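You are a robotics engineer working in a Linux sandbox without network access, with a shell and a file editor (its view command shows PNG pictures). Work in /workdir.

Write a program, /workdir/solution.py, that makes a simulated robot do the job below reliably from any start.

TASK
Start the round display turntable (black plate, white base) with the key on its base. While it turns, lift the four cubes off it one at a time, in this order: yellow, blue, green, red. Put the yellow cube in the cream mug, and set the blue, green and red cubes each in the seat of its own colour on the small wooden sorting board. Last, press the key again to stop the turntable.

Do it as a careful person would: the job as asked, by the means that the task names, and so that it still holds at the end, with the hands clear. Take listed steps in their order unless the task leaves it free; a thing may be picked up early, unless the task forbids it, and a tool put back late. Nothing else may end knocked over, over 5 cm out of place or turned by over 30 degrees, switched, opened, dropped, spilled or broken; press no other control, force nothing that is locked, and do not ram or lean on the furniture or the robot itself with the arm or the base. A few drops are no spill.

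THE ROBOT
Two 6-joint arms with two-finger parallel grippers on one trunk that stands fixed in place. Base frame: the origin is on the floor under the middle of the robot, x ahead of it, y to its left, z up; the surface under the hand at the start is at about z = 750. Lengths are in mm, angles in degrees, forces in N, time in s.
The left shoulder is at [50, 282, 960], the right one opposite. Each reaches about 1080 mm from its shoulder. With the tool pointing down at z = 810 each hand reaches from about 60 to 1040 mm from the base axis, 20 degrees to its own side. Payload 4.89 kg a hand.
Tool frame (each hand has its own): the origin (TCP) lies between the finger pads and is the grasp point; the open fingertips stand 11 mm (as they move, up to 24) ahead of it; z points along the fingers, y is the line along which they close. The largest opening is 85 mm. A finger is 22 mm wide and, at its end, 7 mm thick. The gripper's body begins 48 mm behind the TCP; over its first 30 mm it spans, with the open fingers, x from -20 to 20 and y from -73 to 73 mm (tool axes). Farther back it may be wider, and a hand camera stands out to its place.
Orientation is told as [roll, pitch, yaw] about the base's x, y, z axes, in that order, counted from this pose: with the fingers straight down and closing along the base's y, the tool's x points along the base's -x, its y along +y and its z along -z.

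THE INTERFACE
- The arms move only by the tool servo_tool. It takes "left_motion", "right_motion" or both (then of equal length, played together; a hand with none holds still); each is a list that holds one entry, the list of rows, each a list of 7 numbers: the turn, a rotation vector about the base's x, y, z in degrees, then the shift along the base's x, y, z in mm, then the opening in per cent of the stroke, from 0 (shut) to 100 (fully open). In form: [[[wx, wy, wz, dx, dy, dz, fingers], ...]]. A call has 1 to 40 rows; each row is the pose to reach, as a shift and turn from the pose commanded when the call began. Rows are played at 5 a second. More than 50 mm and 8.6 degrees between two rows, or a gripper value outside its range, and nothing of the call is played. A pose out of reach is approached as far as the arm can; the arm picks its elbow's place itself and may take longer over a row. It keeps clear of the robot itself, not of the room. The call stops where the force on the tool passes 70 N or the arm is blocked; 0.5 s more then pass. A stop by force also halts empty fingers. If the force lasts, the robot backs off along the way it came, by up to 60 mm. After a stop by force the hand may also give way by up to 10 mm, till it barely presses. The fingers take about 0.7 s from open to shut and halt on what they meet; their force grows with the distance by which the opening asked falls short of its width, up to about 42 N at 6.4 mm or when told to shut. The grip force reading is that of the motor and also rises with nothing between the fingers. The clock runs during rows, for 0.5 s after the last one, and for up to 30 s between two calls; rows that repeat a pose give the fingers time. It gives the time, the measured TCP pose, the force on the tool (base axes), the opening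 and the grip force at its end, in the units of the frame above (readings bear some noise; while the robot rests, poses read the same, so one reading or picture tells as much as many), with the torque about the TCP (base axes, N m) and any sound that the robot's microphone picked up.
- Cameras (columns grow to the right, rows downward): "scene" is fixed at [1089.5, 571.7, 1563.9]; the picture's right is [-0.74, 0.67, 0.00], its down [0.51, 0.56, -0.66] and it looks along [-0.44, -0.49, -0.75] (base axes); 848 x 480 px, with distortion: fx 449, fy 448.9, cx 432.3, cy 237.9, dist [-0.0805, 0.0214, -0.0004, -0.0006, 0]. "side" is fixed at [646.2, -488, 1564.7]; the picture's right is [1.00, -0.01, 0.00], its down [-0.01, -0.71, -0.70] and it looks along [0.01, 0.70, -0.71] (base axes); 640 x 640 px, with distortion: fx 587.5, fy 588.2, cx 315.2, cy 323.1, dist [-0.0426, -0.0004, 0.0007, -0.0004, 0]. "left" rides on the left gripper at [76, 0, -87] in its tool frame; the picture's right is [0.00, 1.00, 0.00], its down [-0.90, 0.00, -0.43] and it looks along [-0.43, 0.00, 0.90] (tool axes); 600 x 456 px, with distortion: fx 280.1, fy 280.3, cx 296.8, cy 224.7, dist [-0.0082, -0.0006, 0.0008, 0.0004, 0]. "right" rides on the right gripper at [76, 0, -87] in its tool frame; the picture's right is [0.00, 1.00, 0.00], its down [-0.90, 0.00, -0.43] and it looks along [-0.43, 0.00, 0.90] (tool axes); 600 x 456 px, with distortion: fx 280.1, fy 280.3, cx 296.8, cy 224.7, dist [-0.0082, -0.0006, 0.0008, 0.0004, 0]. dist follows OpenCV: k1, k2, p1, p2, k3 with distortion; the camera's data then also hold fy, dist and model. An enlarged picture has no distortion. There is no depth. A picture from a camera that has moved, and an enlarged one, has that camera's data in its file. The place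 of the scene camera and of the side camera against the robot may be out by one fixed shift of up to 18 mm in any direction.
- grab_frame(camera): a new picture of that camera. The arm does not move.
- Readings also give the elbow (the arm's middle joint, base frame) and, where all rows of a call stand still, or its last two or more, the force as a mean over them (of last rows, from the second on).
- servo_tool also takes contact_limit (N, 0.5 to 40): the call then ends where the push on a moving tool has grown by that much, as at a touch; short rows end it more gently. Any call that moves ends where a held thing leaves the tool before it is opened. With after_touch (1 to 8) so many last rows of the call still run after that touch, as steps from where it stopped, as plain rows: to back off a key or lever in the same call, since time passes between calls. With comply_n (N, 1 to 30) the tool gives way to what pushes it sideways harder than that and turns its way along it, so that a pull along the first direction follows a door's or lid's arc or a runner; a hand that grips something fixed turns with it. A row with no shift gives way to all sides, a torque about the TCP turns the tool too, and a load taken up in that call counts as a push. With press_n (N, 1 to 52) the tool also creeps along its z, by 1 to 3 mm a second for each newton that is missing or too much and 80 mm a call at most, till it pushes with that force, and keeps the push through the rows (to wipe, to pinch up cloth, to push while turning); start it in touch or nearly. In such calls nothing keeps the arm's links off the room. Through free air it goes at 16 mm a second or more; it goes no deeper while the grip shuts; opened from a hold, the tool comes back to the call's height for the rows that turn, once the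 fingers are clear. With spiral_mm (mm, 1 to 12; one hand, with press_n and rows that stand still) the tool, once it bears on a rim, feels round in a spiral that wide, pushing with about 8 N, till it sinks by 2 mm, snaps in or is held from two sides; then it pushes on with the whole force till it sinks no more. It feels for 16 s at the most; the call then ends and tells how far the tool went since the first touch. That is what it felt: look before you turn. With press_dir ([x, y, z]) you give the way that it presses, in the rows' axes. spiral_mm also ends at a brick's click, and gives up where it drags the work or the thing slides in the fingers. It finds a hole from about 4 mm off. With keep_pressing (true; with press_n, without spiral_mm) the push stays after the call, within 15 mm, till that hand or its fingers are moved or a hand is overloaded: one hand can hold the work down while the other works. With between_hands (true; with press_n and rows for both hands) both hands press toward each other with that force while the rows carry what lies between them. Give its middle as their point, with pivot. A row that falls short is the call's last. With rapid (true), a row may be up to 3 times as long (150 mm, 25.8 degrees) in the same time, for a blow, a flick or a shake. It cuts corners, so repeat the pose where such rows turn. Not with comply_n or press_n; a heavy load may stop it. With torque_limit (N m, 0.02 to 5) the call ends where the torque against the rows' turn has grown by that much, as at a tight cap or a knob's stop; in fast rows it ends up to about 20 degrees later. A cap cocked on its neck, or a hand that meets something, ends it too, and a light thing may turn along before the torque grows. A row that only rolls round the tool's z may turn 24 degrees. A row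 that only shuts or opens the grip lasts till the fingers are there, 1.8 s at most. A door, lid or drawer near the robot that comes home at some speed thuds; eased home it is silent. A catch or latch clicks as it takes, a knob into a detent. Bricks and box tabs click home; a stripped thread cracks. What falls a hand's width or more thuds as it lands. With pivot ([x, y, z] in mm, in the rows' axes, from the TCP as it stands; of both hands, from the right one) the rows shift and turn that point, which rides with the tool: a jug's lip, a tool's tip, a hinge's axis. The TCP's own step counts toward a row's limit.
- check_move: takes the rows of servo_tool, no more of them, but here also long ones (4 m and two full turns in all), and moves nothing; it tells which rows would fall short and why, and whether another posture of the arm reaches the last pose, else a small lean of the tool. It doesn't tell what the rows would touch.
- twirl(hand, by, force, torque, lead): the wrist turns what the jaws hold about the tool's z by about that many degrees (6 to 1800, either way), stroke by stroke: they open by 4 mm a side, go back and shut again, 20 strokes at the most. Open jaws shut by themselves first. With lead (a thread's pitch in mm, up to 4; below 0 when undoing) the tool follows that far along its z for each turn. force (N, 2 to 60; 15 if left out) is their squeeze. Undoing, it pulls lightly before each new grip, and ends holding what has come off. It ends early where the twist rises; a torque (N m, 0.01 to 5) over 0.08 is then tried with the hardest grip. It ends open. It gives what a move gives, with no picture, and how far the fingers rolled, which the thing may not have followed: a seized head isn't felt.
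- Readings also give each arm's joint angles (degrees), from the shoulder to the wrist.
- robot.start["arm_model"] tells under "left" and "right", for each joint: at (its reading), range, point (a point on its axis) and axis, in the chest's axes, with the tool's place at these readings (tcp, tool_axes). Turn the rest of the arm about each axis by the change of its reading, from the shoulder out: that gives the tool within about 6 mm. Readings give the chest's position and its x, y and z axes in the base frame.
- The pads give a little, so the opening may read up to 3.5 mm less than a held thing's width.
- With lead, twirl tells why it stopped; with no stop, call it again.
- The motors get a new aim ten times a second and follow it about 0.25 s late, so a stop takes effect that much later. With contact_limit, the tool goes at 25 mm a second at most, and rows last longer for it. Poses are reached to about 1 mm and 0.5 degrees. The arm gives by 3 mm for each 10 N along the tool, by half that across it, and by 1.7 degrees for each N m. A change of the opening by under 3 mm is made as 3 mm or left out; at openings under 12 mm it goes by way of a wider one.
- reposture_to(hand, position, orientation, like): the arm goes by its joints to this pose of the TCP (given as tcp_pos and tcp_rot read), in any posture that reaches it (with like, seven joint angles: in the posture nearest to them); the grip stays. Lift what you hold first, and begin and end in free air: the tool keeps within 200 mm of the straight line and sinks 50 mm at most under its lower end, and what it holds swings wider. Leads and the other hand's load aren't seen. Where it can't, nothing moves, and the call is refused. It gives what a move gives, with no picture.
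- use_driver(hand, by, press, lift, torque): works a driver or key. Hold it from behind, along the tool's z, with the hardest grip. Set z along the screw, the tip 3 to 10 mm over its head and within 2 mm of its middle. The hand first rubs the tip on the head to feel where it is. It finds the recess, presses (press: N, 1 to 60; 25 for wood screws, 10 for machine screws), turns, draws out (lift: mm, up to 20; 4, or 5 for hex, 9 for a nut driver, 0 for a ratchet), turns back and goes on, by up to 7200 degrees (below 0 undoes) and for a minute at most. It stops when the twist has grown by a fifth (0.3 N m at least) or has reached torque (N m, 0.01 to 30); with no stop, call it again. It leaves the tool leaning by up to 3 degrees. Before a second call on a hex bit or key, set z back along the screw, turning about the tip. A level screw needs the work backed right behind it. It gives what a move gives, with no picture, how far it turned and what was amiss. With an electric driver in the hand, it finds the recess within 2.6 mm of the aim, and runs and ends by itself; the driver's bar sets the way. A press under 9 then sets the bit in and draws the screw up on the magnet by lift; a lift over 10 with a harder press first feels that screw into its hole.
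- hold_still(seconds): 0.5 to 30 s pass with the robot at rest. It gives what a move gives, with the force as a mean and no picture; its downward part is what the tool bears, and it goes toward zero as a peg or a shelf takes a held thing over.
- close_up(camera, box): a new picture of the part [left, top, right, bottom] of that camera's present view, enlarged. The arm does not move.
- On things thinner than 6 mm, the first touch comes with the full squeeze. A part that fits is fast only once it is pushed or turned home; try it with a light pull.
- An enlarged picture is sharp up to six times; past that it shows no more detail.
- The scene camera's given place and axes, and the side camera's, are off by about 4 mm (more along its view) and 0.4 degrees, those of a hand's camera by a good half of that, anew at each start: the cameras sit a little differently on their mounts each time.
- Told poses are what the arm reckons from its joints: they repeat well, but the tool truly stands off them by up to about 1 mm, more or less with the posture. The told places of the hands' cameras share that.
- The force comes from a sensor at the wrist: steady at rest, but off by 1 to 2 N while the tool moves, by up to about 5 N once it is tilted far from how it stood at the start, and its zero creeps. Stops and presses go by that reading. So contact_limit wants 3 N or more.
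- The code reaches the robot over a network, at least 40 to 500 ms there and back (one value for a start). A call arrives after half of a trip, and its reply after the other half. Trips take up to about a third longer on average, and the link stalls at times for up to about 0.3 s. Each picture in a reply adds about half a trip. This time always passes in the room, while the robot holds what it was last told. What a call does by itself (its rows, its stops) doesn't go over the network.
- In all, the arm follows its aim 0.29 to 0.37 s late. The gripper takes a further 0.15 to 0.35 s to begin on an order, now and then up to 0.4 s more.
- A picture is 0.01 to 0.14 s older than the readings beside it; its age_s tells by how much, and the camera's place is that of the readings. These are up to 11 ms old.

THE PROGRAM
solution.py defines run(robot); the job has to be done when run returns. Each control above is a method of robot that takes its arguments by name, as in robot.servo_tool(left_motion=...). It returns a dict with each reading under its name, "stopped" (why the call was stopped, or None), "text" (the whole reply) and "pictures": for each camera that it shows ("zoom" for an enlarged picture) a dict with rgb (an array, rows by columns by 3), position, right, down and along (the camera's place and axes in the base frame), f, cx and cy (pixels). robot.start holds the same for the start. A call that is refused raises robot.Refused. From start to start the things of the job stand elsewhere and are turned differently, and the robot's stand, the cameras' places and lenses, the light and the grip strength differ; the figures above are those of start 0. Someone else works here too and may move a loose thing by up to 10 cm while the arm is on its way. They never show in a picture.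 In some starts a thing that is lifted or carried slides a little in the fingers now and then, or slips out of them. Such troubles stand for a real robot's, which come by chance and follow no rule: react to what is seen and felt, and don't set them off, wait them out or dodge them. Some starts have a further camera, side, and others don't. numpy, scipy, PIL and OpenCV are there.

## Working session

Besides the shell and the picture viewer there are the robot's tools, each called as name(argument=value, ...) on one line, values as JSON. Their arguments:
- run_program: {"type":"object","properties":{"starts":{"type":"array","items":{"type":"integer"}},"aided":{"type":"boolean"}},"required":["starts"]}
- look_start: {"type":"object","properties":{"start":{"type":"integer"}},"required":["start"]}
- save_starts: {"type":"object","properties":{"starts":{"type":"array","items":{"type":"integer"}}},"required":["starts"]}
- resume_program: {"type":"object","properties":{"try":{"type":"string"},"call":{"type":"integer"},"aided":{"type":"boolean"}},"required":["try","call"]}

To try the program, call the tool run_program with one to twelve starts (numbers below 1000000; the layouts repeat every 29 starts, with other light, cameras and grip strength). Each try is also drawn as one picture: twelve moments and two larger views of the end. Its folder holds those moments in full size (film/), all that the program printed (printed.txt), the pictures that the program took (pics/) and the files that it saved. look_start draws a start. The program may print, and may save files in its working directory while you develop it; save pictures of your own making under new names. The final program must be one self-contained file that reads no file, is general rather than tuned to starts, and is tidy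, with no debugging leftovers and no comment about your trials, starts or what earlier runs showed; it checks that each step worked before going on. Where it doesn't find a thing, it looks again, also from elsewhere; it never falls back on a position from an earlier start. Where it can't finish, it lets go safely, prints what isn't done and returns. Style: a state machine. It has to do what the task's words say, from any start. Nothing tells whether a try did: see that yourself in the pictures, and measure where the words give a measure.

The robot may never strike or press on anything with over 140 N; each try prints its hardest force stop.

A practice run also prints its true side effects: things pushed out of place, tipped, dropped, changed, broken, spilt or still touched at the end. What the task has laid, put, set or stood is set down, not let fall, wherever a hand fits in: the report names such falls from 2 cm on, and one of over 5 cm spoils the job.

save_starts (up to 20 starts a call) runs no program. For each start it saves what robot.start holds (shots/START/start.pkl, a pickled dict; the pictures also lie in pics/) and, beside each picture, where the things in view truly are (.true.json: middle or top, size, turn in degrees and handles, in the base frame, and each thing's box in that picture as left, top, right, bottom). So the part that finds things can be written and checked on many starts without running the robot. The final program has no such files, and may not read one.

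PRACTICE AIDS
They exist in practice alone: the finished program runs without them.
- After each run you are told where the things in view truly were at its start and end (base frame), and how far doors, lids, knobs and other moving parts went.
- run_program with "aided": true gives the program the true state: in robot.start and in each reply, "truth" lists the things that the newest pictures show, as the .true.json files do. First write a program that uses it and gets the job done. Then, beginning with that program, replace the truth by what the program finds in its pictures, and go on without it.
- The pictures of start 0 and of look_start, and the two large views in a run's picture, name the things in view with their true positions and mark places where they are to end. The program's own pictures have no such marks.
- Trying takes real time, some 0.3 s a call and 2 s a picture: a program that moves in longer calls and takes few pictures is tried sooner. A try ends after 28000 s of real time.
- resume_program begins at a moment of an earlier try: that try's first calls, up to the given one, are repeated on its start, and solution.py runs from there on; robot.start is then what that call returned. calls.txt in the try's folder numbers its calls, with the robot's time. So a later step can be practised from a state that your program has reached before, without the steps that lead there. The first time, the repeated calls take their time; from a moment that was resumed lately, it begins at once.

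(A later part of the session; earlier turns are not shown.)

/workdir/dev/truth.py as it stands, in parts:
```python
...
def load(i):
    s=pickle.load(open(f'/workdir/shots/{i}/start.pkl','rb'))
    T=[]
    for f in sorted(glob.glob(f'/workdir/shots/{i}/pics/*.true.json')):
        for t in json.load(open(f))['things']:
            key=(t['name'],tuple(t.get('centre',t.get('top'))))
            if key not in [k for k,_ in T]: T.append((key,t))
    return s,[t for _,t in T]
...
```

```bash
cd /workdir && md5sum solution.py && wc -l solution.py && python3 -m py_compile solution.py && ls runs | tail -14 && ls runs/028_start372828 && cat runs/028_start372828/printed.txt && grep -n -i -E "open\(|truth|pickle|imwrite|\.save\(|start [0-9]|trial|debug" solution.py
```

```text
40a23f34a1fb2bd897e435528235ecd5  solution.py
1420 solution.py
027_start3008
027_start3014
028_start10427
028_start224466
028_start282269
028_start372828
028_start380801
028_start457776
028_start462843
028_start486098
028_start561360
028_start625183
028_start910899
028_start957246
calls.txt
film
film.png
pics
printed.txt
solution.py
The yellow cube is in the mug.
The blue cube is in the blue seat.
The green cube is in the green seat.
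The red cube is in the red seat.
The job is done.
```

View /workdir/runs/028_start372828/film.png

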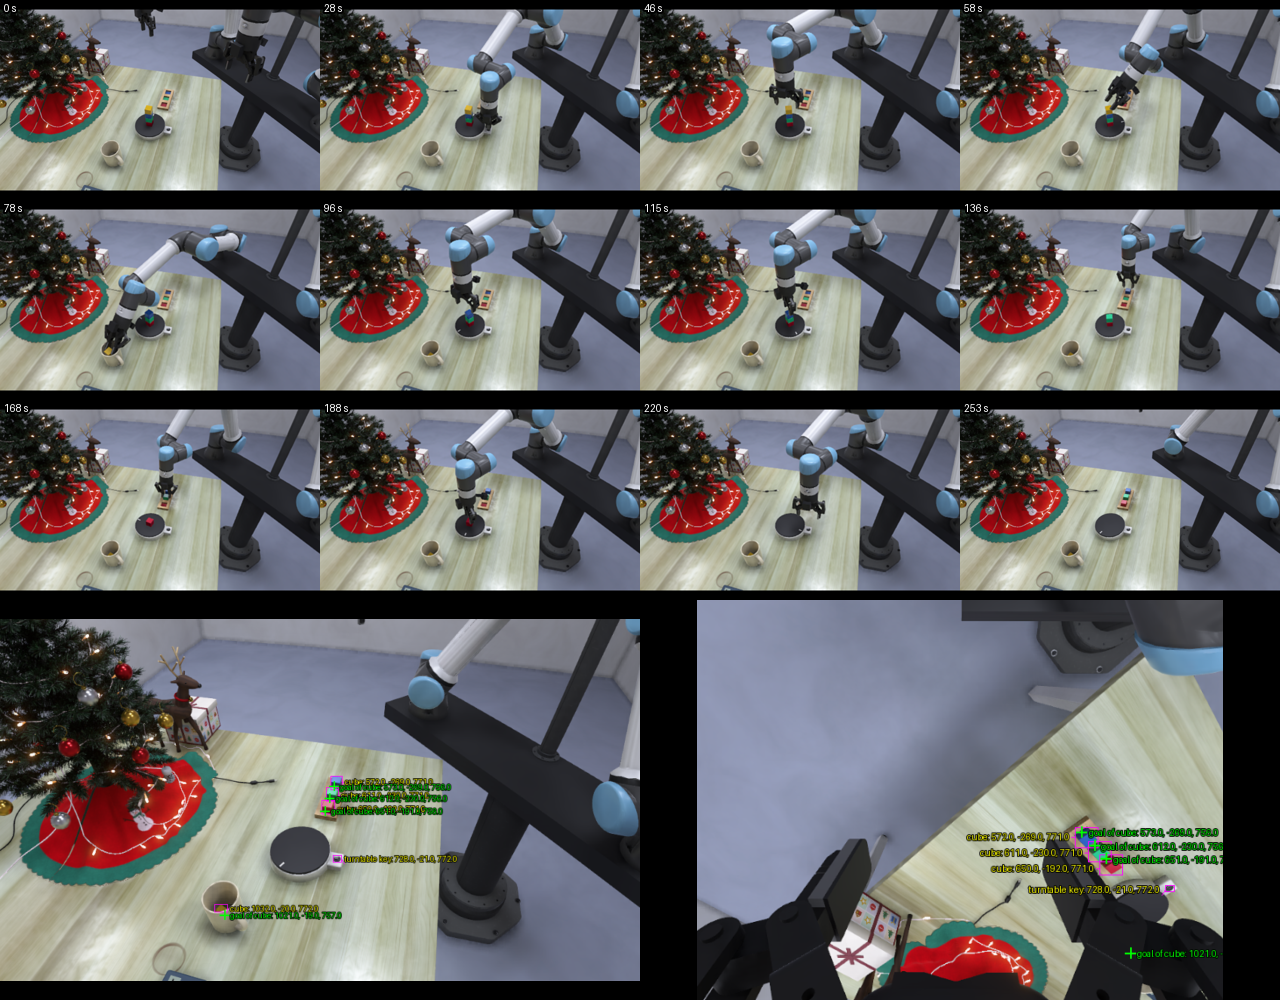

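```bash
cd /workdir && tail -22 runs/028_start372828/calls.txt | cut -c1-220; ls runs/028_start372828/pics | tail -20; ls runs/028_start372828/film; grep -n "def \|^class " solution.py | tail -60
```

```text
95 209.7 s grab_frame
96 211.7 s servo_tool
97 212.0 s grab_frame
98 214.0 s servo_tool
99 214.4 s grab_frame
100 217.7 s servo_tool
101 220.1 s servo_tool
102 220.5 s grab_frame
103 223.8 s servo_tool
104 225.2 s servo_tool
105 229.4 s servo_tool
106 233.5 s servo_tool
107 235.4 s servo_tool
108 238.0 s servo_tool
109 239.8 s servo_tool
110 241.2 s hold_still
111 241.6 s grab_frame
112 243.1 s hold_still
113 244.6 s hold_still
114 245.0 s grab_frame
115 246.5 s hold_still
116 252.9 s servo_tool
100_right.json
100_right.png
105_right.json
105_right.png
112_right.json
112_right.png
119_right.json
119_right.png
122_right.json
122_right.png
124_right.json
124_right.png
126_right.json
126_right.png
129_right.json
129_right.png
140_right.json
140_right.png
143_right.json
143_right.png
00_0s.png
01_28s.png
02_46s.png
03_58s.png
04_78s.png
05_96s.png
06_115s.png
07_136s.png
08_168s.png
09_188s.png
10_220s.png
11_253s.png
846:    def run(self):
865:    def recover(self, state, trouble):
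876:    def report(self):
885:    def colour(self):
889:    def cube(self):
893:    def target(self):
897:    def plate(self):
901:    def speed(self):
906:    def on_plate(self, centre):
909:    def may_rest(self, centre):
918:    def detect(self, name, view):
927:    def sight(self, name, view):
936:    def note(self, name, seen):
948:    def note_let_go(self):
953:    def obstacles(self):
965:    def clear_height(self, start, end, axes):
974:    def travel(self, position, axes):
982:    def park(self, hand):
987:    def use(self, hand):
993:    def choose_hand(self, *points):
995:        def lean(arm):
1000:        def effort(hand):
1007:    def hover(self, point, distance, aim, yaw=None, tilt=0.0):
1015:        def position(axes):
1030:    def survey(self):
1040:    def fixed_view(self, camera):
1045:    def sweep_view(self, hand, inward, tilt):
1051:    def seek(self, name, resume):
1060:    def search(self):
1081:    def note_mark(self, view, time):
1095:    def watch_plate(self):
1107:    def find_key_below(self):
1129:    def press_key(self):
1145:    def switch(self, on):
1155:    def start(self):
1160:    def stop(self):
1167:    def carried(self, cube, angle):
1173:    def haunt(self, cube):
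1177:    def plan_grasp(self, cube, tilt):
1185:        def cost(grasp):
1205:    def pick(self):
1226:    def await_turn(self, cube, seen_at, grasp):
1243:    def take(self, cube, seen_at, grasp):
1249:        def pose(seconds, angle):
1278:    def check_grip(self):
1282:    def place(self):
1302:    def note_held(self, view):
1308:    def bring_over(self, centre, yaw):
1318:    def lower_held(self, centre, creep):
1324:    def release(self, opening, rise):
1329:    def put_in_mug(self, mug):
1341:    def put_in_seat(self, seat, yaw):
1358:    def shows_in_target(self, farther):
1368:    def lies_in_target(self):
1374:    def check(self):
1382:    def review(self):
1393:    def put_back(self):
1401:    def set_down(self):
1406:    def give_up(self):
1419:def run(robot):
```

```bash
cd /workdir && sed -n 1078,1165p solution.py && python3 - <<'E'
import glob,os,json,cv2,numpy as np
tiles=[]
for d in sorted(glob.glob('runs/028_*')):
    ps=sorted(glob.glob(d+'/pics/*.png'))
    last=ps[-2:]
    ims=[cv2.imread(p) for p in last]
    js=[json.load(open(p[:-4]+'.json')) for p in last]
    calls=[l.split() for l in open(d+'/calls.txt') if 'grab_frame' in l][-2:]
    print(d,[os.path.basename(p) for p in last],[c[1] for c in calls],[j.get('position') for j in js])
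    t=np.hstack([cv2.resize(i,(300,228)) for i in ims])
    cv2.putText(t,d.split('start')[1],(4,16),0,0.55,(0,255,255),2)
    tiles.append(t)
rows=[np.hstack(tiles[i:i+3]) for i in range(0,12,3)]
cv2.imwrite('/tmp/last_pairs.png',np.vstack(rows))
E
```

```text
    # ---- the turntable

    def note_mark(self, view, time):
        """Follow the plate's mark. Returns how far it lies off a steady turn, 0 if that is not told."""
        angle = mark_angle(view, self.plate)
        if angle is None:
            return 0.0
        before, self.mark = self.mark, (time, angle)
        if before is None:
            return 0.0
        seconds = time - before[0]
        surprise = wrap(angle - before[1] - self.speed * seconds)
        if not self.mark_steps or abs(surprise) < 15 + seconds:
            self.mark_steps.append((seconds, self.speed * seconds + surprise))
        return surprise

    def watch_plate(self):
        """Tell from the plate's mark whether it turns, and how fast."""
        self.hover(self.plate, NEAR_LOOK, 14, self.hand.yaw)
        self.mark, self.mark_steps = None, []
        for _ in range(5):
            view, time = self.hand.timed_look()
            self.sight("turntable", view)
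            self.note_mark(view, time)
            if self.mark_steps:
                break
        self.turning = bool(abs(self.speed) > 3)

    def find_key_below(self):
        """Stand over the key, the fingers closing toward the plate's axis, and see it from there."""
        self.choose_hand(self.plate)
        key = self.places.pop("key", None)
        for attempt in range(5):
            if key:
                azimuth = self.hand.arm.azimuth(key.position)
                axes = pointing(azimuth + wrap(key.yaw + 90 - azimuth, 180))
                height = max(self.clear_height(key.position, key.position, axes), KEY_TOP + 110)
                self.travel(at_height(key.position, height + 15 * (self.attempt % 3)), axes)
            else:
                self.hover(self.plate, NEAR_LOOK + 20 * attempt, 14, tilt=6 * attempt)
            self.hand.set_opening(OPEN)
            view = self.hand.look()
            self.sight("turntable", view)
            expected, key = key, next(iter(find_key(view, self.plate)), None)
            if key:
                self.places["key"] = key
                if expected and apart(expected.position, key.position) < 10:
                    return key
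        raise Trouble("the key is not seen")

    def press_key(self):
        key, hand = self.find_key_below(), self.hand
        height, axes = hand.aim[0][2], hand.aim[1]
        ready = key.position + heading(key.yaw) + (FINGERTIP + 11) * UP
        hand.set_opening(SHUT)
        hand.move((at_height(ready, height), axes))
        blocked = hand.feel(ready, 8)
        if not blocked:
            self.turning = None
            depths = [*np.arange(1.5, 21.1, 1.5), 13, 1]
            hand.play([(ready - depth * UP, axes, SHUT) for depth in depths], contact_limit=6, after_touch=2)
        hand.move((at_height(ready, height), axes), step=25.0)
        hand.set_opening(OPEN)
        if blocked:
            raise Trouble("something was in the way above the key")

    def switch(self, on):
        """Press the key unless the plate already does as wanted, then see what it does."""
        if self.turning is None:
            self.watch_plate()
        if self.turning != on:
            self.press_key()
            self.watch_plate()
        if self.turning != on:
            raise Trouble("the plate does not turn" if on else "the plate still turns")

    def start(self):
        self.switch(on=True)
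        self.started = True
        return State.PICK

    def stop(self):
        self.switch(on=False)
        self.park(self.hand)
        return State.DONE

    # ---- picking
runs/028_start10427 ['130_right.png', '133_right.png'] ['252.3', '255.9'] [[807.1, -166.2, 975.1], [807.0, -166.2, 975.1]]
runs/028_start224466 ['126_right.png', '129_right.png'] ['204.4', '207.2'] [[617.6, -230.0, 975.3], [617.6, -230.1, 975.3]]
runs/028_start282269 ['126_right.png', '129_right.png'] ['194.6', '197.2'] [[575.9, -130.0, 975.3], [575.9, -130.0, 975.3]]
runs/028_start372828 ['140_right.png', '143_right.png'] ['241.6', '245.0'] [[762.4, -121.6, 975.4], [762.4, -121.6, 975.4]]
runs/028_start380801 ['126_left.png', '129_left.png'] ['204.9', '207.9'] [[654.8, 54.4, 976.6], [654.8, 54.4, 976.6]]
runs/028_start457776 ['126_left.png', '129_left.png'] ['201.6', '204.3'] [[847.9, 72.9, 976.0], [847.9, 72.9, 976.0]]
runs/028_start462843 ['127_right.png', '130_right.png'] ['210.5', '213.6'] [[584.8, -121.1, 974.9], [584.8, -121.1, 974.9]]
runs/028_start486098 ['125_left.png', '128_left.png'] ['205.2', '207.7'] [[801.4, 96.3, 976.2], [801.4, 96.3, 976.1]]
runs/028_start561360 ['129_left.png', '132_left.png'] ['217.8', '220.7'] [[792.3, -79.9, 976.6], [792.3, -79.9, 976.6]]
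runs/028_start625183 ['127_left.png', '130_left.png'] ['210.0', '212.7'] [[815.7, 108.5, 976.1], [815.7, 108.5, 976.1]]
runs/028_start910899 ['126_right.png', '129_right.png'] ['199.4', '202.0'] [[776.7, -71.8, 975.1], [776.7, -71.8, 975.0]]
runs/028_start957246 ['127_left.png', '130_left.png'] ['207.1', '209.8'] [[621.2, 90.0, 976.8], [621.2, 90.0, 976.8]]
```

View /tmp/last_pairs.png

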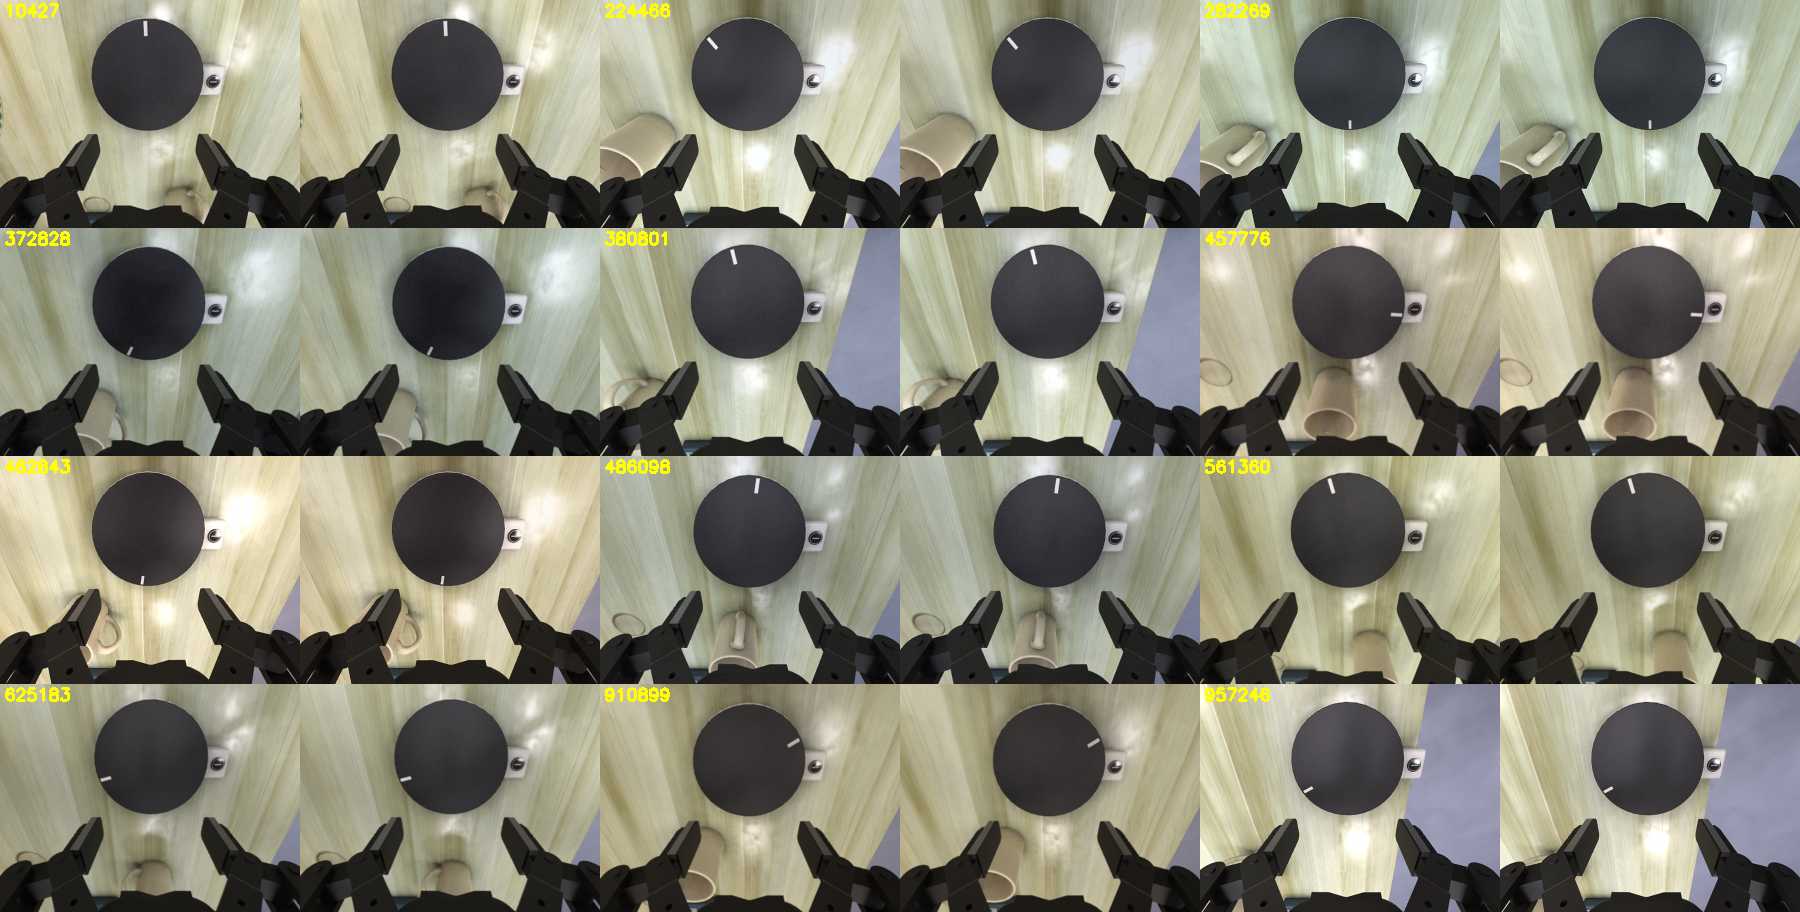

